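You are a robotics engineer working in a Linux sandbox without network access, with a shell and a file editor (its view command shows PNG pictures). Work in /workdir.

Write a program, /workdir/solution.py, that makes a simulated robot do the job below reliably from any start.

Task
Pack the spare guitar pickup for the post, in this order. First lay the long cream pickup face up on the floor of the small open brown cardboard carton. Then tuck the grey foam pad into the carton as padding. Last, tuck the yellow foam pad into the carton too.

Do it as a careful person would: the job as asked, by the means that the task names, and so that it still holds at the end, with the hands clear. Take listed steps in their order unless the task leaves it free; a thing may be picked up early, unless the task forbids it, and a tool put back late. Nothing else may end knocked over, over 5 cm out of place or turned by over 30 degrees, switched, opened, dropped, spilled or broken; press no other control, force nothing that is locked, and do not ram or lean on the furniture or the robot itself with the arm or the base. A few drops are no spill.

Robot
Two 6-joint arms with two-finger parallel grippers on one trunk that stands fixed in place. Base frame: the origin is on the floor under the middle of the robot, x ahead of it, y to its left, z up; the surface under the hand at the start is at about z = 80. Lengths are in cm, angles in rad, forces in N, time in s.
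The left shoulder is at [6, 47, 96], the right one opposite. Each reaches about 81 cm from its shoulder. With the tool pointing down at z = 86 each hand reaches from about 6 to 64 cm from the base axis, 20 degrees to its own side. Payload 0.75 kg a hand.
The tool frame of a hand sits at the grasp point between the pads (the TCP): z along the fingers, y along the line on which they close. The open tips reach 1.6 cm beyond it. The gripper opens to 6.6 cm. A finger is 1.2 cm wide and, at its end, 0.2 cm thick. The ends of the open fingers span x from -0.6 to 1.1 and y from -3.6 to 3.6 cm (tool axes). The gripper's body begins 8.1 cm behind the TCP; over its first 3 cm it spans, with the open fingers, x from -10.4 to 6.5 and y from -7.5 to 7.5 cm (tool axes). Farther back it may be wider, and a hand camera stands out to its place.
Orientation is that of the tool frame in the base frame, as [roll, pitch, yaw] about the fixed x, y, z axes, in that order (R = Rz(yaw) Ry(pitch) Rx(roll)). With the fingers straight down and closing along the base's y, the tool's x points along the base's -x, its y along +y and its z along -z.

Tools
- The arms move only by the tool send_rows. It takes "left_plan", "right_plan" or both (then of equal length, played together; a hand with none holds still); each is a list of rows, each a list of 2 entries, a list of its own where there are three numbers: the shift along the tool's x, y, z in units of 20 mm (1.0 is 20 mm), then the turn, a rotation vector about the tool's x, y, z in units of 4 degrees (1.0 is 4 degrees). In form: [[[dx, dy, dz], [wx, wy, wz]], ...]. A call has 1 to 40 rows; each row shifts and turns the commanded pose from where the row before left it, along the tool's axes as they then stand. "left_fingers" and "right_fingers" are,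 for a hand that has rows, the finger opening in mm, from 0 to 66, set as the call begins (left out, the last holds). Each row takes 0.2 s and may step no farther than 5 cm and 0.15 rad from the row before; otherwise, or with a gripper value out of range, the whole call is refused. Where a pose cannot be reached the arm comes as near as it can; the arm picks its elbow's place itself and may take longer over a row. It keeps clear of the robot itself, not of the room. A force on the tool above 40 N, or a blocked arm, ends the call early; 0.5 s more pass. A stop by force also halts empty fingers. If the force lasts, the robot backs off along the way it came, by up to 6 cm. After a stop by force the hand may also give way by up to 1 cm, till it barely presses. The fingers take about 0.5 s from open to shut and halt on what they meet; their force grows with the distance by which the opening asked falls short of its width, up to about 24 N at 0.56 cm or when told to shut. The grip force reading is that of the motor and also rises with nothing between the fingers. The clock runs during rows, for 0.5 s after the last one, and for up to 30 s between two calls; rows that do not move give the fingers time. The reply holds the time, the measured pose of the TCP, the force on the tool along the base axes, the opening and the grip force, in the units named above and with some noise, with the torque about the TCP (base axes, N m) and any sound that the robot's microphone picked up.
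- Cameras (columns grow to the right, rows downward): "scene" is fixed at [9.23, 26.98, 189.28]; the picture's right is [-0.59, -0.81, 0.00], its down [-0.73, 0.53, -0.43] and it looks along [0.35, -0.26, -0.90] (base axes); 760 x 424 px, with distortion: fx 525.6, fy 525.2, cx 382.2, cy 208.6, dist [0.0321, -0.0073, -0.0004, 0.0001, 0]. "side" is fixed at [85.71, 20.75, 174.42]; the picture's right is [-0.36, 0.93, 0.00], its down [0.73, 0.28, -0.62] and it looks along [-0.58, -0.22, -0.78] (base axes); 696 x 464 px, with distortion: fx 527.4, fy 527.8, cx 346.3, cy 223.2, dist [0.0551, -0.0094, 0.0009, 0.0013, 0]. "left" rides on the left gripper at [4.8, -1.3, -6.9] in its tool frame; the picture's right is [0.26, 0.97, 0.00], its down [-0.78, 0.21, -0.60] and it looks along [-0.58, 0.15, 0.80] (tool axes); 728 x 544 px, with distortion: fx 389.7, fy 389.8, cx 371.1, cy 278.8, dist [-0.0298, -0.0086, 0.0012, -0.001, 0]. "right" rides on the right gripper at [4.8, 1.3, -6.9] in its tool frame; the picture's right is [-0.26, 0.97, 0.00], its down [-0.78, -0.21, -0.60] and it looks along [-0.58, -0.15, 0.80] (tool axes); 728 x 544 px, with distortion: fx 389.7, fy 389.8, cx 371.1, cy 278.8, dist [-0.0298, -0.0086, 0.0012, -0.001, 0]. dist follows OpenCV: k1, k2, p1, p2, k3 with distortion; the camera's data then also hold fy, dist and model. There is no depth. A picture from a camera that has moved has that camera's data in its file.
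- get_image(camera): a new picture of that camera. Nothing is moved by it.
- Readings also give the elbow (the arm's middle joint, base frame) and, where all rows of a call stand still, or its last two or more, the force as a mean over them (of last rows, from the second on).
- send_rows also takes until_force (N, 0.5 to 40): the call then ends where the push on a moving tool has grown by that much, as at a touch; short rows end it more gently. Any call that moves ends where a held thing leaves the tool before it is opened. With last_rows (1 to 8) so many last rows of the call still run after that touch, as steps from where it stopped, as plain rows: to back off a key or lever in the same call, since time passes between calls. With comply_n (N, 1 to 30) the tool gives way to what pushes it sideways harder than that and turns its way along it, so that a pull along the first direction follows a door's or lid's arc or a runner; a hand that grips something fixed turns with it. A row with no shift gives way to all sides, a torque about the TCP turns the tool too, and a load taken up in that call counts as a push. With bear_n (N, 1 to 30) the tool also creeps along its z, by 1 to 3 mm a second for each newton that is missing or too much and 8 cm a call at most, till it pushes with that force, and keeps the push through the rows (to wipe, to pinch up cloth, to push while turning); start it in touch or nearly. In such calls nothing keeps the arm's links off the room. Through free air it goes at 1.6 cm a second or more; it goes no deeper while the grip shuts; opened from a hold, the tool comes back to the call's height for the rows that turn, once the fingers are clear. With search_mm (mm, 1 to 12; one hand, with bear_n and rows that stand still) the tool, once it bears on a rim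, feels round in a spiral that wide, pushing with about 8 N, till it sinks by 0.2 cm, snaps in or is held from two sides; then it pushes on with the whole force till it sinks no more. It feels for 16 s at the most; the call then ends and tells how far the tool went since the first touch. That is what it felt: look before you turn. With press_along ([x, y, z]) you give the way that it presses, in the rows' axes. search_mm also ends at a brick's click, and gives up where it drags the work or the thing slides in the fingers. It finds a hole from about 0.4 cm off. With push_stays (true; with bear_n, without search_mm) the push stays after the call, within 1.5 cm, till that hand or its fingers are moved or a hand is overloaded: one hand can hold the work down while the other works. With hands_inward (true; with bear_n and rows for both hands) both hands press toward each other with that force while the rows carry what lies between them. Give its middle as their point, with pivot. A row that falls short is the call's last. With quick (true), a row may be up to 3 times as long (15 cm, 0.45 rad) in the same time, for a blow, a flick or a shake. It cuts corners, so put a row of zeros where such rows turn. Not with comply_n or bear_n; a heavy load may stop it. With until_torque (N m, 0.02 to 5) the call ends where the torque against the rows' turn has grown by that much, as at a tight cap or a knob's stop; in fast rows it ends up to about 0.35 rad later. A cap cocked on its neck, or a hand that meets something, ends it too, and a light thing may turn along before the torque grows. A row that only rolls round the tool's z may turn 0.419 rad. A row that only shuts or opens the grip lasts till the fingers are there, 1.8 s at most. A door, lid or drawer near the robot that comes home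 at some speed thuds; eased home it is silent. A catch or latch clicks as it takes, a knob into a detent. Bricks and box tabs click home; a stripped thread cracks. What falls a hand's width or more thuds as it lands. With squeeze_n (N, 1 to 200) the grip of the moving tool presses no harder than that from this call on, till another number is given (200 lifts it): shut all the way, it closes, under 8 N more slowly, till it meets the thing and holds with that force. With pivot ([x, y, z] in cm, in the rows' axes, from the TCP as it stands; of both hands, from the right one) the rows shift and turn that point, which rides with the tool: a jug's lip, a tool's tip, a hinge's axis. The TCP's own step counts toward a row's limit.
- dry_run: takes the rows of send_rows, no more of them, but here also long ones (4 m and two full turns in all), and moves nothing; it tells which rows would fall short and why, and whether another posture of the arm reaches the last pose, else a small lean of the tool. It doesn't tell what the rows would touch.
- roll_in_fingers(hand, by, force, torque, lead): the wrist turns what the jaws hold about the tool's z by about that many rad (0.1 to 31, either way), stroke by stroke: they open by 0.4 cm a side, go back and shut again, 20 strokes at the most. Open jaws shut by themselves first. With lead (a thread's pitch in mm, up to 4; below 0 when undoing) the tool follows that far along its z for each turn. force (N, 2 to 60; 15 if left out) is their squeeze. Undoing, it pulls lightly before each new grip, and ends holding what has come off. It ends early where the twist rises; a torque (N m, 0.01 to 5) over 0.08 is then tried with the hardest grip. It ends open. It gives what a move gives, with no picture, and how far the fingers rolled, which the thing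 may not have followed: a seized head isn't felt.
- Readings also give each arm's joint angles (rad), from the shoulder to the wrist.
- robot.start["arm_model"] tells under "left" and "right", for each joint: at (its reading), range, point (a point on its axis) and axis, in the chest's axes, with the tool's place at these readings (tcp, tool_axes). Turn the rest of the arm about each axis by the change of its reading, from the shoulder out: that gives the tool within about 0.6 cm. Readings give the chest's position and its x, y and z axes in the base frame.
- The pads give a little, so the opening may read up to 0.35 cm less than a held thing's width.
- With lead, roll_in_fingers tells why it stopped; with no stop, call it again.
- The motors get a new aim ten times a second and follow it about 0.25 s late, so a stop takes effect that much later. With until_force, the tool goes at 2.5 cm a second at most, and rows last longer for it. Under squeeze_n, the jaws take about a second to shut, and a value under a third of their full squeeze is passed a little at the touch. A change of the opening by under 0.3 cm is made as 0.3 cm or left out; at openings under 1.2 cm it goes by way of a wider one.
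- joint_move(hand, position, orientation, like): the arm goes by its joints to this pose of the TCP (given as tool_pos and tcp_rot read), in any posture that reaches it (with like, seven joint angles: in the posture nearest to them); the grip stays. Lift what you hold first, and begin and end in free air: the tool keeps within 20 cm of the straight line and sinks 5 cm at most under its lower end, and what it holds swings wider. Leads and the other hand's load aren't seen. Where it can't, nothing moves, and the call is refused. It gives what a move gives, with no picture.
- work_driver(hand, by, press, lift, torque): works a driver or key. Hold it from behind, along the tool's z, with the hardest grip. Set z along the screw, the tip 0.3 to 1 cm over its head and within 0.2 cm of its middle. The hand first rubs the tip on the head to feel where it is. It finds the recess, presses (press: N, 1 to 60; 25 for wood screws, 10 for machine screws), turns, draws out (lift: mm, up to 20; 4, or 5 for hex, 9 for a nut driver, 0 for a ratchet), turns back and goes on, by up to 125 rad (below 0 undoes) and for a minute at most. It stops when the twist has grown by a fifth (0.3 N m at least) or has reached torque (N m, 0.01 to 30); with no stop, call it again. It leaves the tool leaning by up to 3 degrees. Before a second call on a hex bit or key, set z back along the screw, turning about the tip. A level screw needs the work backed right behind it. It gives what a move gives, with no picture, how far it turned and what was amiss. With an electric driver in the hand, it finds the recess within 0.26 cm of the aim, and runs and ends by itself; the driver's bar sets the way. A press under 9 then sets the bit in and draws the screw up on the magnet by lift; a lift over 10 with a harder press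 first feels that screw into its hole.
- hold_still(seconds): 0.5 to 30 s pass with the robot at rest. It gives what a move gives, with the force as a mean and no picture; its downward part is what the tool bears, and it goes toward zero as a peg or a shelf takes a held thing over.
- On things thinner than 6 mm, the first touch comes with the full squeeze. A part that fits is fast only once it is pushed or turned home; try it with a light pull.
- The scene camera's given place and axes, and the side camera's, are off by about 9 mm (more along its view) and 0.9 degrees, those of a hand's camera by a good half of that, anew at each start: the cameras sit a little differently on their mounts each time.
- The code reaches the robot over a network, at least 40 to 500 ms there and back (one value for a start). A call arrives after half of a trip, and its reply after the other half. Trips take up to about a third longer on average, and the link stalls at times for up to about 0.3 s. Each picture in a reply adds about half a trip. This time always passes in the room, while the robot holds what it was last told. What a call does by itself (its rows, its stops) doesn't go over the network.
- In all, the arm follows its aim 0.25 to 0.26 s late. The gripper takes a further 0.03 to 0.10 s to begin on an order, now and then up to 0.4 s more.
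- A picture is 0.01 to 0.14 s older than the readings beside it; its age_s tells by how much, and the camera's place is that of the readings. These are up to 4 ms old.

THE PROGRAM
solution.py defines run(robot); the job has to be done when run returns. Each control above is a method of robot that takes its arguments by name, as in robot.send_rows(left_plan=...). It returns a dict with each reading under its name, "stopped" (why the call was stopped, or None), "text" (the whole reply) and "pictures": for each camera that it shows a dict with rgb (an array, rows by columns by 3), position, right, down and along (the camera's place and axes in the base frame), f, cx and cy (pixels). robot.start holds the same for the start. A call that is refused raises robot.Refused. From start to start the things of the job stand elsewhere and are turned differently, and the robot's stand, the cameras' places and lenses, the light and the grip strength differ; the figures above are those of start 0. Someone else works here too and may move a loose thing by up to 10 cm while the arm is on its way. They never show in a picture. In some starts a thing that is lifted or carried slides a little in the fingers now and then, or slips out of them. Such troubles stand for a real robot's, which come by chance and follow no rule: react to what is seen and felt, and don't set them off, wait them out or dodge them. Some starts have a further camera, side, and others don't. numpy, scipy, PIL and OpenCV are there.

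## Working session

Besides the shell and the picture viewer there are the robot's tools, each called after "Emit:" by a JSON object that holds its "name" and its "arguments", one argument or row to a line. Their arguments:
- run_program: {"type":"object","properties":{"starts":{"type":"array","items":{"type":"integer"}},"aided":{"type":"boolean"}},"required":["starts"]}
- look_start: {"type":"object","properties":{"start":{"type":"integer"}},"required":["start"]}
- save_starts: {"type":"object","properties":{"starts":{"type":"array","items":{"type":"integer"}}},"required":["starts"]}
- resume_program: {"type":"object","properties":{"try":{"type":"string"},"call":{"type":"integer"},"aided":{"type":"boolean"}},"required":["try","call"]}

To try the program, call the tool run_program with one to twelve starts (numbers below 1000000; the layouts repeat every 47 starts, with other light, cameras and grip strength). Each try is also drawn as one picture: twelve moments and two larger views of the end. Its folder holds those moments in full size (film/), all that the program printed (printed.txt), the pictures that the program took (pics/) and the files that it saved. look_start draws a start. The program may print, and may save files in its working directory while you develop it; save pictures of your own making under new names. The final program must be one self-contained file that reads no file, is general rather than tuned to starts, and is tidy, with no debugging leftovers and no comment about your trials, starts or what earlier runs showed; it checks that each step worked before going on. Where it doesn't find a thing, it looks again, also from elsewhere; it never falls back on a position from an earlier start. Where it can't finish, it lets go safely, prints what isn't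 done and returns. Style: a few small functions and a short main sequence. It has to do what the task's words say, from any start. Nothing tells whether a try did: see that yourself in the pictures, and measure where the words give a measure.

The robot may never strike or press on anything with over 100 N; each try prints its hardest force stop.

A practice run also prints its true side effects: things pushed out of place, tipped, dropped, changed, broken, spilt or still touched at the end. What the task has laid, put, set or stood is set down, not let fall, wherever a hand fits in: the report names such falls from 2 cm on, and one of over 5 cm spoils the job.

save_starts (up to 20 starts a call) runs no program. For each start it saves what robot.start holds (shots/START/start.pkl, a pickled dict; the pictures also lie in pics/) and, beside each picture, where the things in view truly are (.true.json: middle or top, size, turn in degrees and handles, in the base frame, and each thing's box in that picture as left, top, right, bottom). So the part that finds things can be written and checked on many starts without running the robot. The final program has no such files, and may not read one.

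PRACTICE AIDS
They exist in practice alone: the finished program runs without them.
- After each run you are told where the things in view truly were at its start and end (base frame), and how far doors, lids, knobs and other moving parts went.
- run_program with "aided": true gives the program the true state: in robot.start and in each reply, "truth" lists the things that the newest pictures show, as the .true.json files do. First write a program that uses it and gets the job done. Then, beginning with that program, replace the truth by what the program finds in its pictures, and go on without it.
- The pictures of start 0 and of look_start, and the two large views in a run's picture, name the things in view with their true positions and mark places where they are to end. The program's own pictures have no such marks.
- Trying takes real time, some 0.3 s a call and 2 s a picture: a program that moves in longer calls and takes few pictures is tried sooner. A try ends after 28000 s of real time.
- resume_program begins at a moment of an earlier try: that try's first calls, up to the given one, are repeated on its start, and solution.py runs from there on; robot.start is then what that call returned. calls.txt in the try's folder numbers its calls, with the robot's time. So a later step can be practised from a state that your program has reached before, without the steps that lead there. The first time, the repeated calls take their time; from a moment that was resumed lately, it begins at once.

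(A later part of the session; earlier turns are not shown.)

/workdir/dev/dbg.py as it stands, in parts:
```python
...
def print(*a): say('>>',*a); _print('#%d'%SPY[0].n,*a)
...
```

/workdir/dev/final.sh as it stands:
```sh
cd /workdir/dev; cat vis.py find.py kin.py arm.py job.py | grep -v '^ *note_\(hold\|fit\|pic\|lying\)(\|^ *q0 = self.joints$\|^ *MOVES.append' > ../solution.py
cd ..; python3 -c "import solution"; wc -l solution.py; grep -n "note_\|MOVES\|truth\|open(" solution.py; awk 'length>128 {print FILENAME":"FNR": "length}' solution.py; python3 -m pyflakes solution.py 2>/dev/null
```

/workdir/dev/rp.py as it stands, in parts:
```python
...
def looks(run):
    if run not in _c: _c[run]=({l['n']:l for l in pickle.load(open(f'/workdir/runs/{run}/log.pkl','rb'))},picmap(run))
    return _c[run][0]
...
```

Emit:
{"name": "run_program", "arguments": {
  "starts": [40,26],
  "aided": true
}}

```text
start 40: the program ran to its end; ended at 492 s after 302 calls; force stops 1, the hardest at 47 N; side effects: none; picture: runs/057_start40/film.png
truly, at the start (base frame, cm): cream spare pickup middle [35.5, 0.2, 80.7], turned 81.0 degrees; screw box top [45.1, 14.1, 80.4], turned 24.0 degrees; grey foam cleaning pad middle [41.1, 31.2, 81.4]; open screw carton middle [45.1, 14.1, 81.8], turned 24.0 degrees; yellow foam wax applicator middle [44.9, 0.9, 81.4]; nine volt battery middle [31.5, 27.1, 80.8], turned -90.0 degrees; white index card middle [58.0, -14.0, 80.0], turned -90.0 degrees; second tuning peg middle [59.8, 35.1, 83.3], turned to 0.0 degrees (shut 0.0, open 360.0); third tuning peg middle [59.8, 31.7, 83.3], turned to 0.0 degrees (shut 0.0, open 360.0); first tuning peg middle [59.8, 38.5, 83.3], turned to 0.0 degrees (shut 0.0,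 open 360.0); second string post middle [62.9, 35.1, 85.7], turned to 0.0 degrees (shut 0.0, open 360.0); red test probe middle [64.5, 10.0, 80.6], turned -90.0 degrees; third string post middle [62.9, 31.7, 85.7], turned to 0.0 degrees (shut 0.0, open 360.0); first string post middle [62.9, 38.5, 85.7], turned to 0.0 degrees (shut 0.0, open 360.0); fifth string post middle [67.1, 35.1, 85.7], turned to -0.0 degrees (shut 0.0, open 360.0); black test probe middle [64.5, 18.0, 80.6], turned -90.0 degrees
truly, at the end (base frame, cm): cream spare pickup middle [43.5, 15.4, 81.1], turned -157.0 degrees; screw box top [45.3, 13.7, 80.4], turned 23.0 degrees; grey foam cleaning pad middle [41.1, 31.2, 81.4]; open screw carton middle [45.3, 13.7, 81.8], turned 23.0 degrees; yellow foam wax applicator middle [44.9, 0.9, 81.4]; nine volt battery middle [31.5, 27.1, 80.8], turned -90.0 degrees; rubber stamp middle [55.0, -46.0, 83.9], turned -90.0 degrees; ink pad lid middle [53.5, -56.5, 81.4], turned to -0.0 degrees (shut 0.0, open 115.0); black ink pad middle [53.7, -56.5, 80.6], turned -90.0 degrees; first tuning peg middle [59.8, 38.5, 83.3], turned to 0.0 degrees (shut 0.0, open 360.0); second tuning peg middle [59.8, 35.1, 83.3], turned to 0.0 degrees (shut 0.0, open 360.0); first string post middle [62.9, 38.5, 85.7], turned to 0.0 degrees (shut 0.0, open 360.0); third tuning peg middle [59.8, 31.7, 83.3], turned to 0.0 degrees (shut 0.0, open 360.0); second string post middle [62.9, 35.1, 85.7], turned to 0.0 degrees (shut 0.0, open 360.0)
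truly, parts that move: second tuning peg turns from 0 (shut) to 360 (open) degrees: 0 at the start, 0 to 0 on the way, 0 at the end; third tuning peg turns from 0 (shut) to 360 (open) degrees: 0 at the start, 0 to 0 on the way, 0 at the end; first tuning peg turns from 0 (shut) to 360 (open) degrees: 0 at the start, 0 to 0 on the way, 0 at the end; second string post turns from 0 (shut) to 360 (open) degrees: 0 at the start, 0 to 0 on the way, 0 at the end; third string post turns from 0 (shut) to 360 (open) degrees: 0 at the start, 0 to 0 on the way, 0 at the end; first string post turns from 0 (shut) to 360 (open) degrees: 0 at the start, 0 to 0 on the way, 0 at the end; fifth string post turns from 0 (shut) to 360 (open) degrees: -0 at the start, -0 to -0 on the way, -0 at the end; sixth string post turns from 0 (shut) to 360 (open) degrees: -0 at the start, -0 to -0 on the way, -0 at the end
#23 Trying again: the left arm stopped: stopped in row 7 (left hand): the held thing left the tool; the commanded pose is now the measured one
#45 DROP [28.4, 10.0, 81.0] 97
#45 Trying again: fake
#69 Trying again: the left arm stopped: stopped in row 7 (left hand): the held thing left the tool; the commanded pose is now the measured one
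#100 ROLL side 97 -> 0 [49.7, 38.5, 80.7]
#118 DROP [49.1, 42.1, 81.0] 96
#118 Trying again: fake
#147 Trying again: the left arm stopped: stopped in row 1 (left hand): the force on the tool passed its limit at 47 N (the readings are from after the stop); the commanded pose is now the measured one
#176 ROLL side 96 -> 0 [49.6, 43.3, 80.7]
#189 Trying again: the left arm stopped: stopped in row 1 (left hand): the held thing left the tool; the commanded pose is now the measured one
#213 Trying again: the left arm stopped: stopped in row 6 (left hand): the held thing left the tool; the commanded pose is now the measured one
#233 Trying again: the left arm stopped: stopped in row 7 (left hand): the held thing left the tool; the commanded pose is now the measured one
#264 ROLL side 97 -> 0 [49.6, 38.6, 80.7]
end t492 left TRUTH carton [45.3 13.7] 23 z81.8 | pick [-0.99  2.27] z81.1 yaw0 top81.9 0

start 26: the program ran to its end; ended at 409 s after 271 calls; force stops 0; side effects: screw box was pushed out of place; picture: runs/057_start26/film.png
truly, at the start (base frame, cm): cream spare pickup middle [29.4, -22.3, 80.7], turned 106.0 degrees; screw box top [40.2, -14.8, 80.4], turned -123.0 degrees; grey foam cleaning pad middle [41.1, -1.4, 81.4]; open screw carton middle [40.2, -14.8, 81.8], turned -123.0 degrees; yellow foam wax applicator middle [48.3, -44.7, 81.4]; nine volt battery middle [31.5, -9.1, 80.8], turned -90.0 degrees; rubber stamp middle [55.0, -51.0, 83.9], turned -90.0 degrees; white index card middle [58.0, -19.0, 80.0], turned -90.0 degrees; red test probe middle [64.5, 5.0, 80.6], turned -90.0 degrees; maple finish sample middle [62.0, -33.0, 80.6], turned -86.0 degrees; ink pad lid middle [53.5, -61.5, 81.4], turned to -0.0 degrees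 (shut 0.0, open 115.0); black ink pad middle [53.7, -61.5, 80.6], turned -90.0 degrees; black test probe middle [64.5, 13.0, 80.6], turned -90.0 degrees
truly, at the end (base frame, cm): cream spare pickup middle [41.0, -20.5, 81.1], turned -113.0 degrees; screw box top [43.5, -20.5, 80.4], turned -113.0 degrees; grey foam cleaning pad middle [41.1, -1.4, 81.4]; open screw carton middle [43.5, -20.5, 81.8], turned -113.0 degrees; yellow foam wax applicator middle [48.3, -44.7, 81.4]; rubber stamp middle [55.0, -51.0, 83.9], turned -90.0 degrees; ink pad lid middle [53.5, -61.5, 81.4], turned to -0.0 degrees (shut 0.0, open 115.0); black ink pad middle [53.7, -61.5, 80.6], turned -90.0 degrees; first tuning peg middle [59.8, 33.5, 83.3], turned to 0.0 degrees (shut 0.0, open 360.0); second tuning peg middle [59.8, 30.1, 83.3], turned to 0.0 degrees (shut 0.0, open 360.0)
truly, parts that move: ink pad lid turns from 0 (shut) to 115 (open) degrees: -0 at the start, -0 to -0 on the way, -0 at the end; first tuning peg turns from 0 (shut) to 360 (open) degrees: 0 at the start, 0 to 0 on the way, 0 at the end; second tuning peg turns from 0 (shut) to 360 (open) degrees: 0 at the start, 0 to 0 on the way, 0 at the end; control plate tone knob turns from 0 (shut) to 300 (open) degrees: 0 at the start, 0 to 0 on the way, 0 at the end; control plate volume knob turns from 0 (shut) to 300 (open) degrees: 0 at the start, 0 to 0 on the way, 0 at the end
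#30 DROP [45.5, -29.4, 80.7] 180
#30 Trying again: fake
#75 ROLL face 180 -> 96 [32.8, -36.5, 81.0]
#103 ROLL side 96 -> 0 [36.1, -46.0, 80.7]
#121 DROP [40.1, -44.2, 81.0] 96
#121 Trying again: fake
#154 ROLL side 96 -> 0 [33.1, -34.0, 80.7]
#172 DROP [37.1, -35.4, 80.7] 180
#172 Trying again: fake
#205 ROLL face 180 -> 96 [29.5, -42.2, 81.0]
#233 ROLL side 96 -> 0 [30.9, -30.8, 80.7]
end t408 right TRUTH carton [ 43.5 -20.5] 67 z81.8 | pick [-0.98  2.3 ] z81.1 yaw0 top81.9 0
```

```bash
cd /workdir/runs/057_start26; grep -n "TRUTH carton\|== spot\|== pinch\|== drag\|fit rec carton" log.txt | cut -c1-150 | head -16; awk -F'[# ]' '$2>=22 && $2<=34' log.txt | cut -c1-170; echo; cd ../057_start40; awk -F'[# ]' '($2>=141 && $2<=147) || ($2>=186 && $2<=189)|| ($2>=64 && $2<=69) || ($2>=210 && $2<=213) || ($2>=230 && $2<=233)' log.txt | grep -v ">>" | cut -c1-170
```

```text
7:#7 t13    fit rec carton [ 40.52 -15.36  80.05] yaw 56 tilt 2.2 e1.00 s1.00 seen1.00 col0.97
9:#9 t15    fit rec carton [ 40.41 -15.01  80.  ] yaw 56 tilt 1.0 e1.00 s1.00 seen1.00 col0.95
24:#24 t34 == spot right   
34:#33 t50    fit rec carton [ 43.83 -20.59  79.96] yaw 67 tilt 3.8 e1.00 s1.00 seen0.87 col1.00
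36:#35 t52    fit rec carton [ 43.2  -20.38  80.04] yaw 66 tilt 2.5 e1.00 s1.00 seen1.00 col0.92
38:#35 t52    lying pickup None droop [ 3.48 -0.54  0.  ] TRUTH carton [ 43.6 -20.4] 68 z81.8 | pick [-7.63 -5.13] z80.7 yaw89 top81.5 180
62:#48 t78 == drag right  
76:#58 t91 == pinch right 
84:#67 t103 == spot right   
90:#72 t113    pic o 3.01 TRUTH carton [ 43.6 -20.4] 68 z81.8 [[32.9, -36.7, 81.1], 109]
111:#86 t132 == pinch right 
119:#95 t143 == spot right   
125:#100 t156    pic o 2.95 TRUTH carton [ 43.6 -20.4] 68 z81.8 [[35.9, -46.3, 81.2], 33]
146:#115 t175 == spot right   
156:#124 t192    fit rec carton [ 43.61 -20.29  80.1 ] yaw 66 tilt 0.9 e1.00 s1.00 seen1.00 col0.96
158:#124 t192    lying pickup None droop [ 2.79 -0.42  0.  ] TRUTH carton [ 43.6 -20.4] 68 z81.8
#22 t31    hold pickup [ 0.06 -0.01  0.08] [-0. -2.  0.] e1.00 s1.00 col0.98 in_hand [0.19 0.   2.04] true [0.19 0.19 1.29] 0
#23 t34    r to [ 29.82 -22.4   86.  ] err [0.14 0.07 0.28] rot 0.3 tilt 1 F [  2.   1. -10.] o 1.73 10.4
#24 t34    hold pickup [ 0.08 -0.05  0.06] [-2. -3.  0.] e1.00 s1.00 col0.95 in_hand [0.19 0.   2.04] true [0.05 0.19 1.18] 1
#24 t34 == spot right   
#24 t34    spot [ 35.5 -32. ] 26.96002799066353
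#25 t37    r to [ 35.5 -32.   91. ] err [0.11 0.1  0.13] rot 0.7 tilt 0 F [  0.   0. -11.] o 1.73 10.2
#26 t40    r to [ 35.5 -32.   88. ] err [-0.01 -0.43 -0.15] rot 1.0 tilt 64 F [3. 1. 9.] o 1.73 10.2
#29 t46    r to [ 35.5 -32.   91. ] err [-0.    0.08  0.05] rot 0.7 tilt 0 F [-12.  -6.  -2.] o 1.53 0.0
#30 t46 >> Trying again: fake
#30 t46 == recover
#31 t47    r to [ 35.5  -31.92  91.05] err [0.02 0.01 0.03] rot 0.0 tilt 1 F [-11.  -4.  -2.] o 1.53 0.1
#31 t47 == survey pickup
#32 t50    r to [ 39.03 -16.91  91.03] err [-0.   -0.05  0.11] rot 0.4 tilt 0 F [-12. -11.  -2.] o 6.61 0.0
#33 t50    fit rec carton [ 43.83 -20.59  79.96] yaw 67 tilt 3.8 e1.00 s1.00 seen0.87 col1.00
#34 t52    r to [ 42.17 -22.93  90.75] err [-0.09 -0.06 -0.12] rot 0.3 tilt 0 F [15. 11. -0.] o 6.61 0.0

#64 t116    l to [28.65 10.99 82.1 ] err [-0.    0.05  0.02] rot 0.1 tilt 0 F [ 3. -3.  6.] o 3.19 0.1
#65 t117    l to [28.65 10.99 80.7 ] err [ 0.01  0.02 -0.04] rot 0.1 tilt 0 F [ 3. -3.  6.] o 3.19 0.1
#68 t120    hold pickup [ 0.26 -0.45  0.14] [-30.  -5.  -2.] e0.55 s0.95 col0.27 in_hand [0.34 0.   2.4 ] true [ 0.66 -0.78  1.21] 90
#69 t123 TEXT stopped in row 7 (left hand): the held thing left the tool; the commanded pose is now the measured one []
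#69 t123    l to [28.65 11.   86.  ] err [-0.   -0.16 -0.35] rot 0.4 tilt 0 F [-0.  2. -0.] o 1.26 0.0
#69 t123 == recover
#141 t238    hold pickup [ 0.68 -0.35 -0.53] [-14. -18.  -7.] e0.90 s0.87 col0.63 in_hand [0.34 0.   2.4 ] true [ 0.12 -0.18  1.24] 91
#142 t241    l to [48.88 41.98 86.  ] err [-0.46 -0.06 -0.27] rot 1.1 tilt 0 F [ -3.   0. -10.] o 1.46 8.1
#143 t241    hold pickup [ 0.64 -0.34 -0.44] [-13. -18.  -6.] e0.81 s0.81 col0.61 in_hand [0.34 0.   2.4 ] true [ 0.07 -0.12  1.22] 91
#143 t241 == spot left   
#143 t241    spot [31.  41.5] -12.407418527400745
#143 t241 == set_down left  
#144 t244    l to [31.11 42.   86.11] err [-0.02  0.02  0.19] rot 0.8 tilt 40 F [12.  2. -8.] o 1.46 8.2
#145 t246    l to [31.11 42.   81.81] err [-0.27 -0.06 -0.04] rot 1.0 tilt 40 F [1. 1. 5.] o 1.46 7.9
#146 t248    l to [31.11 42.   80.51] err [ 0.12 -0.38  0.53] rot 1.0 tilt 40 F [-1.  3. 24.] o 1.46 8.4
#147 t249 TEXT stopped in row 1 (left hand): the force on the tool passed its limit at 47 N (the readings are from after the stop); the commanded pose is now the measured
#147 t249 == recover
#186 t306    hold pickup [ 0.   -0.04  0.11] [-0. -0. -0.] e1.00 s0.98 col0.80 in_hand [ 0.34 -0.    2.08] true [ 0.24 -0.14  1.46] 0
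#187 t308    l to [49.51 43.54 86.  ] err [ 0.05 -0.04 -0.24] rot 0.8 tilt 0 F [ -2.   1. -11.] o 1.74 6.0
#188 t308    hold pickup [0.01 0.04 0.13] [ 4. -1. -0.] e1.00 s1.00 col0.74 in_hand [ 0.34 -0.    2.08] true [ 0.29 -0.1   1.45] 0
#188 t308 == spot left   
#188 t308    spot [49. 43.] -5.314545669944751
#189 t311 TEXT stopped in row 1 (left hand): the held thing left the tool; the commanded pose is now the measured one []
#189 t311    l to [49. 43. 91.] err [ 0.69  0.44 -4.78] rot 0.4 tilt 0 F [-6. -0. -1.] o 1.51 0.0
#189 t311 == recover
#212 t348    hold pickup [ 0.26 -0.4   0.19] [-29.  -6.  -2.] e0.68 s0.92 col0.37 in_hand [0.34 0.   2.4 ] true [ 0.14 -0.05  1.2 ] 91
#213 t351 TEXT stopped in row 6 (left hand): the held thing left the tool; the commanded pose is now the measured one []
#213 t351    l to [50.85 48.14 86.  ] err [-0.21  0.05 -1.34] rot 0.9 tilt 0 F [2. 1. 1.] o 1.23 0.0
#213 t351 == recover
#232 t381    hold pickup [ 0.4  -0.37  0.12] [-28.  -8.  -3.] e0.73 s0.92 col0.38 in_hand [0.34 0.   2.4 ] true [-0.   -0.04  1.2 ] 91
#233 t384 TEXT stopped in row 7 (left hand): the held thing left the tool; the commanded pose is now the measured one []
#233 t384    l to [50.11 48.3  86.  ] err [-0.04  0.05 -0.24] rot 0.7 tilt 0 F [-6.  1. -1.] o 1.15 0.1
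#233 t384 == recover
```

```bash
cd /workdir/dev; python3 - <<'E'
from rp import *
for n,L in looks('057_start26').items():
    if n<36: print(n,L['truth']['open screw carton']['centre'],end='; ')
E
echo; sed -n '24,30p' ../runs/057_start26/calls.txt; ls ../runs/057_start26/film
```

```text
7 [40.2, -14.8, 81.8]; 9 [40.2, -14.8, 81.8]; 14 [40.2, -14.8, 81.8]; 16 [40.7, -20.8, 81.8]; 18 [41.0, -24.5, 81.8]; 20 [41.0, -24.5, 81.8]; 22 [41.0, -24.5, 81.8]; 24 [41.0, -24.5, 81.8]; 30 [43.6, -20.4, 81.8]; 33 [43.6, -20.4, 81.8]; 35 [43.6, -20.4, 81.8]; 
24 33.8 s get_image
25 36.7 s send_rows
26 39.7 s send_rows
27 41.1 s send_rows
28 42.6 s send_rows
29 45.6 s send_rows
30 45.8 s get_image
00_0s.png
01_19s.png
02_37s.png
03_67s.png
04_87s.png
05_115s.png
06_147s.png
07_187s.png
08_228s.png
09_282s.png
10_342s.png
11_409s.png
```

```bash
cd /workdir/dev; sh final.sh; mkdir -p old/v17; cp vis.py find.py kin.py arm.py job.py ../solution.py old/v17/; diff old/v16/solution.py ../solution.py; python3 -c "
import random
r=random.SystemRandom(); used={340849%47,594325%47,519832%47,52098%47,172976%47,634249%47,921998%47,44,45,46}; out=[]
while len(out)<10:
    n=r.randrange(1000,1000000)
    if n%47 not in used: used.add(n%47); out.append(n)
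print(out,[n%47 for n in out])"
```

```text
1166 solution.py
724,725c724,725
<             for pad in self.where.keys() & {GREY, YELLOW} if shape is PICKUP and shape in self.handled else ():
<                 cover(view, pad, self.where[pad], 1.0)
---
>             if shape is PICKUP and shape in self.handled:
>                 self.cover_pads(view)
731c731
<             if fit is None:
---
>             if fit is None or wide and fit.shape.faint and min(fit.ends, fit.sides) < 0.8:
742a743,750
>     def cover_pads(self, view):
>         """Blanks the loose pads out of a picture, since a pad's edge can pass for a fallen pickup."""
>         for pad in self.where.keys() & {GREY, YELLOW}:
>             fit = recognise(view, [pad], self.where[pad], need=0.8, radius=12)
>             if fit:
>                 self.where[pad] = aligned(fit.pose, self.where[pad])
>             cover(view, pad, self.where[pad], 0.3)
> 
809a818
>         bare[:, [0, -1]] = 0  # nothing is known beyond the map
813c822
<         """A bare place where one arm can set a thing down and the packing arm takes it easily."""
---
>         """A place, bare also under a leaning hand, where one arm sets a thing down and the packing arm takes it easily."""
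820c829,830
<                     options.append((cost + 0.6 * max(7 - free, 0) ** 2 + 0.01 * apart(T, arm.at), T))
---
>                     under = sample(room.T, (carry(T, [[0, 19 * lean[1], 0]])[:, :2] - MAP[0, 0]) / CELL)[0]
>                     options.append((cost + 0.6 * max(7 - min(free, under + 1), 0) ** 2 + 0.03 * apart(T, arm.at), T))
852c862,863
<             if lacking < 0 or shape is not PICKUP or not drags_left:
---
>             on_rim = self.form[shape] is shape and self.where[shape][2, 3] > BENCH + RIM - 1
>             if lacking < 0 or on_rim or shape is not PICKUP or not drags_left:
915c926
<         """Gives the tipped pickup a quarter turn toward its base: takes it leaning one way, sets it down leaning the other."""
---
>         """Gives the tipped pickup a quarter turn toward its base, by setting it down with the hand leaning far over."""
917,920c928,933
<         frame, form = self.where[PICKUP], self.form[PICKUP]
<         easier = min((1, -1), key=lambda side: arm.lean(frame, UP * 7, (lean[0], -0.44 * side))[0])
<         side = base_side(view, frame) if form is ON_SIDE else easier
<         lean = (self.pinch(arm, (lean[0], -0.44 * side)), 0.7 * side)
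---
>         frame = self.where[PICKUP]
>         if self.form[PICKUP] is ON_SIDE:
>             side, roll = base_side(view, frame), 0.0
>         else:
>             side, roll = min((1, -1), key=lambda side: arm.lean(frame, UP * 7, (lean[0], -0.44 * side))[0]), -0.44
>         lean = (self.pinch(arm, (lean[0], roll * side)), 0.7 * side)
[708908, 820098, 572111, 269546, 72535, 7146, 63224, 610533, 180390, 260677] [7, 42, 27, 1, 14, 2, 9, 3, 4, 15]
```

Emit:
{"name": "run_program", "arguments": {
  "starts": [708908,820098,572111,269546,72535,7146,63224,610533,180390,260677]
}}

```text
start 708908: the program ran to its end; ended at 227 s after 126 calls; force stops 0; side effects: none; picture: runs/058_start708908/film.png
truly, at the start (base frame, cm): cream spare pickup middle [37.8, -1.3, 80.7], turned 101.0 degrees; screw box top [47.1, -1.0, 80.4], turned 55.0 degrees; grey foam cleaning pad middle [38.6, 30.8, 81.4]; open screw carton middle [47.1, -1.0, 81.8], turned 55.0 degrees; yellow foam wax applicator middle [42.4, -14.1, 81.4]; nine volt battery middle [35.4, 11.8, 80.8], turned -90.0 degrees; white index card middle [58.0, -14.0, 80.0], turned -90.0 degrees; third tuning peg middle [59.8, 31.7, 83.3], turned to 0.0 degrees (shut 0.0, open 360.0); third string post middle [62.9, 31.7, 85.7], turned to 0.0 degrees (shut 0.0, open 360.0); second tuning peg middle [59.9, 35.1, 83.3], turned to 0.0 degrees (shut 0.0, open 360.0); black test probe middle [64.5, 18.0, 80.6], turned -90.0 degrees; red test probe middle [64.5, 10.0, 80.6], turned -90.0 degrees; second string post middle [62.9, 35.1, 85.7], turned to 0.0 degrees (shut 0.0, open 360.0); first tuning peg middle [59.9, 38.5, 83.3], turned to 0.0 degrees (shut 0.0, open 360.0); maple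 finish sample middle [62.0, -28.0, 80.6], turned -86.0 degrees; first string post middle [62.9, 38.5, 85.7], turned to 0.0 degrees (shut 0.0, open 360.0)
truly, at the end (base frame, cm): cream spare pickup middle [44.4, -0.4, 81.1], turned 54.0 degrees; screw box top [46.8, -0.9, 80.4], turned 54.0 degrees; grey foam cleaning pad middle [46.2, -3.1, 81.8]; open screw carton middle [46.8, -0.9, 81.8], turned 54.0 degrees; yellow foam wax applicator middle [49.3, 1.2, 82.0]; ink pad lid middle [53.5, -56.5, 81.4], turned to -0.0 degrees (shut 0.0, open 115.0); rubber stamp middle [55.0, -46.0, 83.9], turned -90.0 degrees; black ink pad middle [53.7, -56.5, 80.6], turned -90.0 degrees; first tuning peg middle [59.9, 38.5, 83.3], turned to 0.0 degrees (shut 0.0, open 360.0); second tuning peg middle [59.9, 35.1, 83.3], turned to 0.0 degrees (shut 0.0, open 360.0); third tuning peg middle [59.8, 31.7, 83.3], turned to 0.0 degrees (shut 0.0, open 360.0)
truly, parts that move: third tuning peg turns from 0 (shut) to 360 (open) degrees: 0 at the start, 0 to 0 on the way, 0 at the end; third string post turns from 0 (shut) to 360 (open) degrees: 0 at the start, 0 to 0 on the way, 0 at the end; second tuning peg turns from 0 (shut) to 360 (open) degrees: 0 at the start, 0 to 0 on the way, 0 at the end; second string post turns from 0 (shut) to 360 (open) degrees: 0 at the start, 0 to 0 on the way, 0 at the end; first tuning peg turns from 0 (shut) to 360 (open) degrees: 0 at the start, 0 to 0 on the way, 0 at the end; first string post turns from 0 (shut) to 360 (open) degrees: 0 at the start, 0 to 0 on the way, 0 at the end; ink pad lid turns from 0 (shut) to 115 (open) degrees: -0 at the start, -0 to -0 on the way, -0 at the end; control plate tone knob turns from 0 (shut)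 to 300 (open) degrees: 0 at the start, 0 to 0 on the way, 0 at the end

start 820098: the program ran to its end; ended at 208 s after 126 calls; force stops 0; side effects: none; picture: runs/058_start820098/film.png
truly, at the start (base frame, cm): cream spare pickup middle [32.5, -9.7, 80.7], turned 87.0 degrees; screw box top [43.9, -9.8, 80.4], turned 41.0 degrees; grey foam cleaning pad middle [43.8, 18.2, 81.4]; open screw carton middle [43.9, -9.8, 81.8], turned 41.0 degrees; yellow foam wax applicator middle [32.5, -34.7, 81.4]; nine volt battery middle [31.5, -0.9, 80.8], turned -90.0 degrees; third tuning peg middle [59.8, 26.7, 83.3], turned to 0.0 degrees (shut 0.0, open 360.0); third string post middle [62.9, 26.7, 85.7], turned to 0.0 degrees (shut 0.0, open 360.0); red test probe middle [64.5, 5.0, 80.6], turned -90.0 degrees; black test probe middle [64.5, 13.0, 80.6], turned -90.0 degrees; second tuning peg middle [59.8, 30.1, 83.3], turned to 0.0 degrees (shut 0.0, open 360.0); second string post middle [62.9, 30.1, 85.7], turned to 0.0 degrees (shut 0.0, open 360.0); first tuning peg middle [59.8, 33.5, 83.3], turned to 0.0 degrees (shut 0.0, open 360.0); sixth string post middle [67.1, 26.7, 85.7], turned to -0.0 degrees (shut 0.0, open 360.0); first string post middle [62.9, 33.5, 85.7], turned to 0.0 degrees (shut 0.0, open 360.0); fifth string post middle [67.1, 30.1, 85.7], turned to -0.0 degrees (shut 0.0, open 360.0)
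truly, at the end (base frame, cm): cream spare pickup middle [43.9, -12.0, 81.1], turned 39.0 degrees; screw box top [43.3, -9.6, 80.4], turned 40.0 degrees; grey foam cleaning pad middle [41.1, -10.4, 81.8]; open screw carton middle [43.3, -9.6, 81.8], turned 40.0 degrees; yellow foam wax applicator middle [45.1, -6.9, 81.9]; rubber stamp middle [55.0, -51.0, 83.9], turned -90.0 degrees; ink pad lid middle [53.5, -61.5, 81.4], turned to -0.0 degrees (shut 0.0, open 115.0); black ink pad middle [53.7, -61.5, 80.6], turned -90.0 degrees; first tuning peg middle [59.8, 33.5, 83.3], turned to 0.0 degrees (shut 0.0, open 360.0); second tuning peg middle [59.8, 30.1, 83.3], turned to 0.0 degrees (shut 0.0, open 360.0); first string post middle [62.9, 33.5, 85.7], turned to 0.0 degrees (shut 0.0, open 360.0)
truly, parts that move: third tuning peg turns from 0 (shut) to 360 (open) degrees: 0 at the start, 0 to 0 on the way, 0 at the end; third string post turns from 0 (shut) to 360 (open) degrees: 0 at the start, 0 to 0 on the way, 0 at the end; second tuning peg turns from 0 (shut) to 360 (open) degrees: 0 at the start, 0 to 0 on the way, 0 at the end; second string post turns from 0 (shut) to 360 (open) degrees: 0 at the start, 0 to 0 on the way, 0 at the end; first tuning peg turns from 0 (shut) to 360 (open) degrees: 0 at the start, 0 to 0 on the way, 0 at the end; sixth string post turns from 0 (shut) to 360 (open) degrees: -0 at the start, -0 to -0 on the way, -0 at the end; first string post turns from 0 (shut) to 360 (open) degrees: 0 at the start, 0 to 0 on the way, 0 at the end; fifth string post turns from 0 (shut) to 360 (open) degrees: -0 at the start, -0 to -0 on the way, -0 at the end

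start 572111: the program ran to its end; ended at 180 s after 126 calls; force stops 0; side effects: none; picture: runs/058_start572111/film.png
truly, at the start (base frame, cm): cream spare pickup middle [34.6, 13.1, 80.7], turned -71.0 degrees; screw box top [45.8, 4.4, 80.4], turned 85.0 degrees; grey foam cleaning pad middle [35.1, 33.7, 81.4]; open screw carton middle [45.8, 4.4, 81.8], turned 85.0 degrees; yellow foam wax applicator middle [48.2, -13.3, 81.4]; nine volt battery middle [31.5, 21.3, 80.8], turned -90.0 degrees; third tuning peg middle [59.8, 26.7, 83.3], turned to 0.0 degrees (shut 0.0, open 360.0); second tuning peg middle [59.8, 30.1, 83.3], turned to 0.0 degrees (shut 0.0, open 360.0); third string post middle [62.9, 26.7, 85.7], turned to 0.0 degrees (shut 0.0, open 360.0); second string post middle [62.9, 30.1, 85.7], turned to 0.0 degrees (shut 0.0, open 360.0); first tuning peg middle [59.8, 33.5, 83.3], turned to 0.0 degrees (shut 0.0, open 360.0); first string post middle [62.9, 33.5, 85.7], turned to 0.0 degrees (shut 0.0, open 360.0); sixth string post middle [67.1, 26.7, 85.7], turned to -0.0 degrees (shut 0.0, open 360.0); fifth string post middle [67.1, 30.1, 85.7], turned to -0.0 degrees (shut 0.0, open 360.0); fourth string post middle [67.1, 33.5, 85.7], turned to -0.0 degrees (shut 0.0, open 360.0); black test probe middle [64.5, 13.0, 80.6], turned -90.0 degrees
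truly, at the end (base frame, cm): cream spare pickup middle [42.6, 5.8, 81.1], turned -94.0 degrees; screw box top [44.8, 4.7, 80.4], turned 86.0 degrees; grey foam cleaning pad middle [45.8, 6.8, 81.8]; open screw carton middle [44.8, 4.7, 81.8], turned 86.0 degrees; yellow foam wax applicator middle [45.4, 1.4, 81.9]; rubber stamp middle [55.0, -51.0, 83.9], turned -90.0 degrees; nine volt battery middle [31.5, 21.3, 80.8], turned -90.0 degrees; ink pad lid middle [53.5, -61.5, 81.4], turned to -0.0 degrees (shut 0.0, open 115.0); black ink pad middle [53.7, -61.5, 80.6], turned -90.0 degrees; first tuning peg middle [59.8, 33.5, 83.3], turned to 0.0 degrees (shut 0.0, open 360.0)
truly, parts that move: third tuning peg turns from 0 (shut) to 360 (open) degrees: 0 at the start, 0 to 0 on the way, 0 at the end; second tuning peg turns from 0 (shut) to 360 (open) degrees: 0 at the start, 0 to 0 on the way, 0 at the end; third string post turns from 0 (shut) to 360 (open) degrees: 0 at the start, 0 to 0 on the way, 0 at the end; second string post turns from 0 (shut) to 360 (open) degrees: 0 at the start, 0 to 0 on the way, 0 at the end; first tuning peg turns from 0 (shut) to 360 (open) degrees: 0 at the start, 0 to 0 on the way, 0 at the end; first string post turns from 0 (shut) to 360 (open) degrees: 0 at the start, 0 to 0 on the way, 0 at the end; sixth string post turns from 0 (shut) to 360 (open) degrees: -0 at the start, -0 to -0 on the way, -0 at the end; fifth string post turns from 0 (shut) to 360 (open) degrees: -0 at the start, -0 to -0 on the way, -0 at the end

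start 269546: the program ran to its end; ended at 173 s after 123 calls; force stops 0; side effects: none; picture: runs/058_start269546/film.png
truly, at the start (base frame, cm): cream spare pickup middle [31.8, -19.6, 80.7], turned 88.0 degrees; screw box top [42.9, -12.7, 80.4], turned 105.0 degrees; grey foam cleaning pad middle [32.3, 23.3, 81.4]; open screw carton middle [42.9, -12.7, 81.8], turned 105.0 degrees; yellow foam wax applicator middle [34.9, -29.6, 81.4]; nine volt battery middle [31.5, 5.9, 80.8], turned -90.0 degrees; white index card middle [58.0, -14.0, 80.0], turned -90.0 degrees; red test probe middle [64.5, 10.0, 80.6], turned -90.0 degrees; black test probe middle [64.5, 18.0, 80.6], turned -90.0 degrees; third tuning peg middle [59.8, 31.7, 83.3], turned to 0.0 degrees (shut 0.0, open 360.0); third string post middle [62.9, 31.7, 85.7], turned to 0.0 degrees (shut 0.0, open 360.0); maple finish sample middle [62.0, -28.0, 80.6], turned -86.0 degrees
truly, at the end (base frame, cm): cream spare pickup middle [40.6, -14.5, 81.1], turned 102.0 degrees; screw box top [42.6, -12.9, 80.4], turned 103.0 degrees; grey foam cleaning pad middle [44.0, -14.9, 81.8]; open screw carton middle [42.6, -12.9, 81.8], turned 103.0 degrees; yellow foam wax applicator middle [42.7, -9.6, 81.9]; ink pad lid middle [53.5, -56.5, 81.4], turned to -0.0 degrees (shut 0.0, open 115.0); rubber stamp middle [55.0, -46.0, 83.9], turned -90.0 degrees; black ink pad middle [53.7, -56.5, 80.6], turned -90.0 degrees; first tuning peg middle [59.9, 38.5, 83.3], turned to 0.0 degrees (shut 0.0, open 360.0); second tuning peg middle [59.9, 35.1, 83.3], turned to 0.0 degrees (shut 0.0, open 360.0); first string post middle [62.9, 38.5, 85.7], turned to 0.0 degrees (shut 0.0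, open 360.0); third tuning peg middle [59.8, 31.7, 83.3], turned to 0.0 degrees (shut 0.0, open 360.0)
truly, parts that move: third tuning peg turns from 0 (shut) to 360 (open) degrees: 0 at the start, 0 to 0 on the way, 0 at the end; third string post turns from 0 (shut) to 360 (open) degrees: 0 at the start, 0 to 0 on the way, 0 at the end; first tuning peg turns from 0 (shut) to 360 (open) degrees: 0 at the start, 0 to 0 on the way, 0 at the end; second tuning peg turns from 0 (shut) to 360 (open) degrees: 0 at the start, 0 to 0 on the way, 0 at the end; first string post turns from 0 (shut) to 360 (open) degrees: 0 at the start, 0 to 0 on the way, 0 at the end; second string post turns from 0 (shut) to 360 (open) degrees: 0 at the start, 0 to 0 on the way, 0 at the end; ink pad lid turns from 0 (shut) to 115 (open) degrees: -0 at the start, -0 to -0 on the way, -0 at the end; control plate tone knob turns from 0 (shut) to 300 (open) degrees: 0 at the start, 0 to 0 on the way, 0 at the end

start 72535: the program ran to its end; ended at 278 s after 160 calls; force stops 0; side effects: none; picture: runs/058_start72535/film.png
truly, at the start (base frame, cm): cream spare pickup middle [39.9, -6.1, 80.7], turned -132.0 degrees; screw box top [43.5, 19.7, 80.4], turned -96.0 degrees; grey foam cleaning pad middle [48.1, 34.8, 81.4]; open screw carton middle [43.5, 19.7, 81.8], turned -96.0 degrees; yellow foam wax applicator middle [45.8, -16.2, 81.4]; nine volt battery middle [36.5, 18.5, 80.8], turned -90.0 degrees; first tuning peg middle [64.8, 28.5, 83.3], turned to 0.0 degrees (shut 0.0, open 360.0); second tuning peg middle [64.8, 25.1, 83.3], turned to 0.0 degrees (shut 0.0, open 360.0); first string post middle [67.9, 28.5, 85.7], turned to 0.0 degrees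 (shut 0.0, open 360.0); third tuning peg middle [64.8, 21.7, 83.3], turned to 0.0 degrees (shut 0.0, open 360.0); second string post middle [67.9, 25.1, 85.7], turned to 0.0 degrees (shut 0.0, open 360.0); third string post middle [67.9, 21.7, 85.7], turned to 0.0 degrees (shut 0.0, open 360.0); fourth string post middle [72.1, 28.5, 85.7], turned to -0.0 degrees (shut 0.0, open 360.0); fifth string post middle [72.1, 25.1, 85.7], turned to -0.0 degrees (shut 0.0, open 360.0); sixth string post middle [72.1, 21.7, 85.7], turned to -0.0 degrees (shut 0.0, open 360.0); cork-faced neck rest middle [70.0, 40.0, 81.8], turned -90.0 degrees
truly, at the end (base frame, cm): cream spare pickup middle [41.1, 20.9, 81.1], turned -95.0 degrees; screw box top [43.3, 19.6, 80.4], turned -95.0 degrees; grey foam cleaning pad middle [44.5, 21.7, 81.8]; open screw carton middle [43.3, 19.6, 81.8], turned -95.0 degrees; yellow foam wax applicator middle [43.8, 16.2, 81.8]; nine volt battery middle [36.5, 18.5, 80.8], turned -90.0 degrees; rubber stamp middle [60.0, -56.0, 83.9], turned -90.0 degrees; ink pad lid middle [58.5, -66.5, 81.4], turned to -0.0 degrees (shut 0.0, open 115.0); black ink pad middle [58.7, -66.5, 80.6], turned -90.0 degrees
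truly, parts that move: first tuning peg turns from 0 (shut) to 360 (open) degrees: 0 at the start, 0 to 0 on the way, 0 at the end; second tuning peg turns from 0 (shut) to 360 (open) degrees: 0 at the start, 0 to 0 on the way, 0 at the end; first string post turns from 0 (shut) to 360 (open) degrees: 0 at the start, 0 to 0 on the way, 0 at the end; third tuning peg turns from 0 (shut) to 360 (open) degrees: 0 at the start, 0 to 0 on the way, 0 at the end; second string post turns from 0 (shut) to 360 (open) degrees: 0 at the start, 0 to 0 on the way, 0 at the end; third string post turns from 0 (shut) to 360 (open) degrees: 0 at the start, 0 to 0 on the way, 0 at the end; fourth string post turns from 0 (shut) to 360 (open) degrees: -0 at the start, -0 to -0 on the way, -0 at the end; fifth string post turns from 0 (shut) to 360 (open) degrees: -0 at the start, -0 to -0 on the way, -0 at the end
Trying again: the right arm stopped: stopped in row 7 (right hand): the held thing left the tool; the commanded pose is now the measured one
Trying again: the left arm stopped: stopped in row 7 (left hand): the held thing left the tool; the commanded pose is now the measured one

start 7146: the program ran to its end; ended at 159 s after 110 calls; force stops 0; side effects: none; picture: runs/058_start7146/film.png
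truly, at the start (base frame, cm): cream spare pickup middle [34.2, -20.9, 80.7], turned -74.0 degrees; screw box top [44.7, -25.7, 80.4], turned -58.0 degrees; grey foam cleaning pad middle [39.8, 4.0, 81.4]; open screw carton middle [44.7, -25.7, 81.8], turned -58.0 degrees; yellow foam wax applicator middle [53.0, -39.2, 81.4]; first tuning peg middle [64.8, 33.5, 83.3], turned to 0.0 degrees (shut 0.0, open 360.0); first string post middle [67.9, 33.5, 85.7], turned to 0.0 degrees (shut 0.0, open 360.0); second tuning peg middle [64.8, 30.1, 83.3], turned to 0.0 degrees (shut 0.0, open 360.0); cork-faced neck rest middle [70.0, 45.0, 81.8], turned -90.0 degrees; third tuning peg middle [64.8, 26.7, 83.3], turned to 0.0 degrees (shut 0.0, open 360.0); fourth string post middle [72.1, 33.5, 85.7], turned to -0.0 degrees (shut 0.0, open 360.0); nine volt battery middle [36.5, -8.0, 80.8], turned -90.0 degrees; rubber stamp middle [60.0, -51.0, 83.9], turned -90.0 degrees
truly, at the end (base frame, cm): cream spare pickup middle [42.0, -25.8, 81.1], turned 117.0 degrees; screw box top [44.6, -25.8, 80.4], turned -63.0 degrees; grey foam cleaning pad middle [44.7, -23.4, 81.8]; open screw carton middle [44.6, -25.8, 81.8], turned -63.0 degrees; yellow foam wax applicator middle [46.8, -28.3, 81.9]; rubber stamp middle [60.0, -51.0, 83.9], turned -90.0 degrees; ink pad lid middle [58.5, -61.5, 81.4], turned to -0.0 degrees (shut 0.0, open 115.0); black ink pad middle [58.7, -61.5, 80.6], turned -90.0 degrees
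truly, parts that move: first tuning peg turns from 0 (shut) to 360 (open) degrees: 0 at the start, 0 to 0 on the way, 0 at the end; first string post turns from 0 (shut) to 360 (open) degrees: 0 at the start, 0 to 0 on the way, 0 at the end; second tuning peg turns from 0 (shut) to 360 (open) degrees: 0 at the start, 0 to 0 on the way, 0 at the end; third tuning peg turns from 0 (shut) to 360 (open) degrees: 0 at the start, 0 to 0 on the way, 0 at the end; fourth string post turns from 0 (shut) to 360 (open) degrees: -0 at the start, -0 to -0 on the way, -0 at the end; ink pad lid turns from 0 (shut) to 115 (open) degrees: -0 at the start, -0 to -0 on the way, -0 at the end; control plate tone knob turns from 0 (shut) to 300 (open) degrees: 0 at the start, 0 to 0 on the way, 0 at the end; control plate volume knob turns from 0 (shut) to 300 (open) degrees: 0 at the start, 0 to 0 on the way, 0 at the end

start 63224: the program ran to its end; ended at 219 s after 135 calls; force stops 0; side effects: none; picture: runs/058_start63224/film.png
truly, at the start (base frame, cm): cream spare pickup middle [25.5, 0.4, 80.7], turned 128.0 degrees; screw box top [45.8, -0.3, 80.4], turned 2.0 degrees; grey foam cleaning pad middle [45.1, 24.0, 81.4]; open screw carton middle [45.8, -0.3, 81.8], turned 2.0 degrees; yellow foam wax applicator middle [33.2, -10.2, 81.4]; nine volt battery middle [31.5, 16.0, 80.8], turned -90.0 degrees; third tuning peg middle [59.8, 21.7, 83.3], turned to 0.0 degrees (shut 0.0, open 360.0); second tuning peg middle [59.8, 25.1, 83.3], turned to 0.0 degrees (shut 0.0, open 360.0); first tuning peg middle [59.8, 28.5, 83.3], turned to 0.0 degrees (shut 0.0, open 360.0); third string post middle [62.9, 21.7, 85.7], turned to 0.0 degrees (shut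 0.0, open 360.0); second string post middle [62.9, 25.1, 85.7], turned to 0.0 degrees (shut 0.0, open 360.0); first string post middle [62.9, 28.5, 85.7], turned to 0.0 degrees (shut 0.0, open 360.0); sixth string post middle [67.1, 21.7, 85.7], turned to -0.0 degrees (shut 0.0, open 360.0); fifth string post middle [67.1, 25.1, 85.7], turned to -0.0 degrees (shut 0.0, open 360.0); fourth string post middle [67.1, 28.5, 85.7], turned to -0.0 degrees (shut 0.0, open 360.0); black test probe middle [64.5, 8.0, 80.6], turned -90.0 degrees
truly, at the end (base frame, cm): cream spare pickup middle [43.9, -1.8, 81.1], turned 1.0 degrees; screw box top [44.6, 0.5, 80.4], turned 2.0 degrees; grey foam cleaning pad middle [42.3, 1.2, 81.8]; open screw carton middle [44.6, 0.5, 81.8], turned 2.0 degrees; yellow foam wax applicator middle [47.2, 1.5, 82.0]; rubber stamp middle [55.0, -56.0, 83.9], turned -90.0 degrees; ink pad lid middle [53.5, -66.5, 81.4], turned to -0.0 degrees (shut 0.0, open 115.0); black ink pad middle [53.7, -66.5, 80.6], turned -90.0 degrees; nine volt battery middle [31.5, 16.0, 80.8], turned -90.0 degrees; maple finish sample middle [62.0, -38.0, 80.6], turned -86.0 degrees
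truly, parts that move: third tuning peg turns from 0 (shut) to 360 (open) degrees: 0 at the start, 0 to 0 on the way, 0 at the end; second tuning peg turns from 0 (shut) to 360 (open) degrees: 0 at the start, 0 to 0 on the way, 0 at the end; first tuning peg turns from 0 (shut) to 360 (open) degrees: 0 at the start, 0 to 0 on the way, 0 at the end; third string post turns from 0 (shut) to 360 (open) degrees: 0 at the start, 0 to 0 on the way, 0 at the end; second string post turns from 0 (shut) to 360 (open) degrees: 0 at the start, 0 to 0 on the way, 0 at the end; first string post turns from 0 (shut) to 360 (open) degrees: 0 at the start, 0 to 0 on the way, 0 at the end; sixth string post turns from 0 (shut) to 360 (open) degrees: -0 at the start, -0 to -0 on the way, -0 at the end; fifth string post turns from 0 (shut) to 360 (open) degrees: -0 at the start, -0 to -0 on the way, -0 at the end

start 610533: the program ran to its end; ended at 191 s after 123 calls; force stops 0; side effects: none; picture: runs/058_start610533/film.png
truly, at the start (base frame, cm): cream spare pickup middle [33.4, -20.1, 80.7], turned -93.0 degrees; screw box top [42.7, -5.7, 80.4], turned -33.0 degrees; grey foam cleaning pad middle [48.8, 20.8, 81.4]; open screw carton middle [42.7, -5.7, 81.8], turned -33.0 degrees; yellow foam wax applicator middle [44.4, -19.2, 81.4]; nine volt battery middle [29.6, 6.8, 80.8], turned -90.0 degrees; white index card middle [63.0, -19.0, 80.0], turned -90.0 degrees; third tuning peg middle [64.8, 26.7, 83.3], turned to 0.0 degrees (shut 0.0, open 360.0); maple finish sample middle [67.0, -33.0, 80.6], turned -86.0 degrees; third string post middle [67.9, 26.7, 85.7], turned to 0.0 degrees (shut 0.0, open 360.0); second tuning peg middle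 [64.8, 30.1, 83.3], turned to 0.0 degrees (shut 0.0, open 360.0); black test probe middle [69.5, 13.0, 80.6], turned -90.0 degrees; second string post middle [67.9, 30.1, 85.7], turned to 0.0 degrees (shut 0.0, open 360.0); first tuning peg middle [64.8, 33.5, 83.3], turned to 0.0 degrees (shut 0.0, open 360.0); red test probe middle [69.5, 5.0, 80.6], turned -90.0 degrees; rubber stamp middle [60.0, -51.0, 83.9], turned -90.0 degrees
truly, at the end (base frame, cm): cream spare pickup middle [40.4, -7.0, 81.1], turned 143.0 degrees; screw box top [42.6, -5.8, 80.4], turned -37.0 degrees; grey foam cleaning pad middle [41.4, -3.9, 81.8]; open screw carton middle [42.6, -5.8, 81.8], turned -37.0 degrees; yellow foam wax applicator middle [45.7, -7.0, 81.9]; rubber stamp middle [60.0, -51.0, 83.9], turned -90.0 degrees; ink pad lid middle [58.5, -61.5, 81.4], turned to -0.0 degrees (shut 0.0, open 115.0); black ink pad middle [58.7, -61.5, 80.6], turned -90.0 degrees
truly, parts that move: third tuning peg turns from 0 (shut) to 360 (open) degrees: 0 at the start, 0 to 0 on the way, 0 at the end; third string post turns from 0 (shut) to 360 (open) degrees: 0 at the start, 0 to 0 on the way, 0 at the end; second tuning peg turns from 0 (shut) to 360 (open) degrees: 0 at the start, 0 to 0 on the way, 0 at the end; second string post turns from 0 (shut) to 360 (open) degrees: 0 at the start, 0 to 0 on the way, 0 at the end; first tuning peg turns from 0 (shut) to 360 (open) degrees: 0 at the start, 0 to 0 on the way, 0 at the end; ink pad lid turns from 0 (shut) to 115 (open) degrees: -0 at the start, -0 to -0 on the way, -0 at the end; sixth string post turns from 0 (shut) to 360 (open) degrees: -0 at the start, -0 to -0 on the way, -0 at the end; first string post turns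 from 0 (shut) to 360 (open) degrees: 0 at the start, 0 to 0 on the way, 0 at the end

start 180390: the program ran to its end; ended at 180 s after 117 calls; force stops 0; side effects: none; picture: runs/058_start180390/film.png
truly, at the start (base frame, cm): cream spare pickup middle [30.5, -1.5, 80.7], turned -141.0 degrees; screw box top [47.9, 15.5, 80.4], turned -65.0 degrees; grey foam cleaning pad middle [30.4, 26.8, 81.4]; open screw carton middle [47.9, 15.5, 81.8], turned -65.0 degrees; yellow foam wax applicator middle [46.7, -13.9, 81.4]; nine volt battery middle [31.5, 15.9, 80.8], turned -90.0 degrees; white index card middle [58.0, -14.0, 80.0], turned -90.0 degrees; third tuning peg middle [59.8, 31.7, 83.3], turned to 0.0 degrees (shut 0.0, open 360.0); third string post middle [62.9, 31.7, 85.7], turned to 0.0 degrees (shut 0.0, open 360.0); second tuning peg middle [59.8, 35.1, 83.3], turned to 0.0 degrees (shut 0.0, open 360.0)
truly, at the end (base frame, cm): cream spare pickup middle [44.7, 15.7, 81.1], turned -66.0 degrees; screw box top [47.2, 15.6, 80.4], turned -65.0 degrees; grey foam cleaning pad middle [46.9, 17.9, 81.8]; open screw carton middle [47.2, 15.6, 81.8], turned -65.0 degrees; yellow foam wax applicator middle [49.3, 13.1, 81.9]; ink pad lid middle [53.5, -56.5, 81.4], turned to -0.0 degrees (shut 0.0, open 115.0); rubber stamp middle [55.0, -46.0, 83.9], turned -90.0 degrees; black ink pad middle [53.7, -56.5, 80.6], turned -90.0 degrees; nine volt battery middle [31.5, 15.9, 80.8], turned -90.0 degrees
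truly, parts that move: third tuning peg turns from 0 (shut) to 360 (open) degrees: 0 at the start, 0 to 0 on the way, 0 at the end; third string post turns from 0 (shut) to 360 (open) degrees: 0 at the start, 0 to 0 on the way, 0 at the end; second tuning peg turns from 0 (shut) to 360 (open) degrees: 0 at the start, 0 to 0 on the way, 0 at the end; first tuning peg turns from 0 (shut) to 360 (open) degrees: 0 at the start, 0 to 0 on the way, 0 at the end; first string post turns from 0 (shut) to 360 (open) degrees: 0 at the start, 0 to 0 on the way, 0 at the end; second string post turns from 0 (shut) to 360 (open) degrees: 0 at the start, 0 to 0 on the way, 0 at the end; ink pad lid turns from 0 (shut) to 115 (open) degrees: -0 at the start, -0 to -0 on the way, -0 at the end; sixth string post turns from 0 (shut) to 360 (open) degrees: -0 at the start, -0 to -0 on the way, -0 at the end

start 260677: the program ran to its end; ended at 192 s after 115 calls; force stops 0; side effects: none; picture: runs/058_start260677/film.png
truly, at the start (base frame, cm): cream spare pickup middle [27.0, -27.5, 80.7], turned 99.0 degrees; screw box top [46.0, -7.5, 80.4], turned -82.0 degrees; grey foam cleaning pad middle [42.8, 12.6, 81.4]; open screw carton middle [46.0, -7.5, 81.8], turned -82.0 degrees; yellow foam wax applicator middle [46.0, -25.1, 81.4]; nine volt battery middle [31.5, -2.3, 80.8], turned -90.0 degrees; white index card middle [58.0, -19.0, 80.0], turned -90.0 degrees; red test probe middle [64.5, 5.0, 80.6], turned -90.0 degrees; black test probe middle [64.5, 13.0, 80.6], turned -90.0 degrees
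truly, at the end (base frame, cm): cream spare pickup middle [43.5, -9.2, 81.1], turned 100.0 degrees; screw box top [45.5, -7.8, 80.4], turned -80.0 degrees; grey foam cleaning pad middle [46.9, -9.7, 81.8]; open screw carton middle [45.5, -7.8, 81.8], turned -80.0 degrees; yellow foam wax applicator middle [45.8, -4.6, 81.9]; rubber stamp middle [55.0, -51.0, 83.9], turned -90.0 degrees; ink pad lid middle [53.5, -61.5, 81.4], turned to -0.0 degrees (shut 0.0, open 115.0); black ink pad middle [53.7, -61.5, 80.6], turned -90.0 degrees; first tuning peg middle [59.8, 33.5, 83.3], turned to 0.0 degrees (shut 0.0, open 360.0); second tuning peg middle [59.8, 30.1, 83.3], turned to 0.0 degrees (shut 0.0, open 360.0)
truly, parts that move: first tuning peg turns from 0 (shut) to 360 (open) degrees: 0 at the start, 0 to 0 on the way, 0 at the end; second tuning peg turns from 0 (shut) to 360 (open) degrees: 0 at the start, 0 to 0 on the way, 0 at the end; ink pad lid turns from 0 (shut) to 115 (open) degrees: -0 at the start, -0 to -0 on the way, -0 at the end; control plate tone knob turns from 0 (shut) to 300 (open) degrees: 0 at the start, 0 to 0 on the way, 0 at the end; control plate volume knob turns from 0 (shut) to 300 (open) degrees: 0 at the start, 0 to 0 on the way, 0 at the end; third tuning peg turns from 0 (shut) to 360 (open) degrees: 0 at the start, 0 to 0 on the way, 0 at the end; third string post turns from 0 (shut) to 360 (open) degrees: 0 at the start, 0 to 0 on the way, 0 at the end; sixth string post turns from 0 (shut) to 360 (open) degrees: -0 at the start, -0 to -0 on the way, -0 at the end
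```

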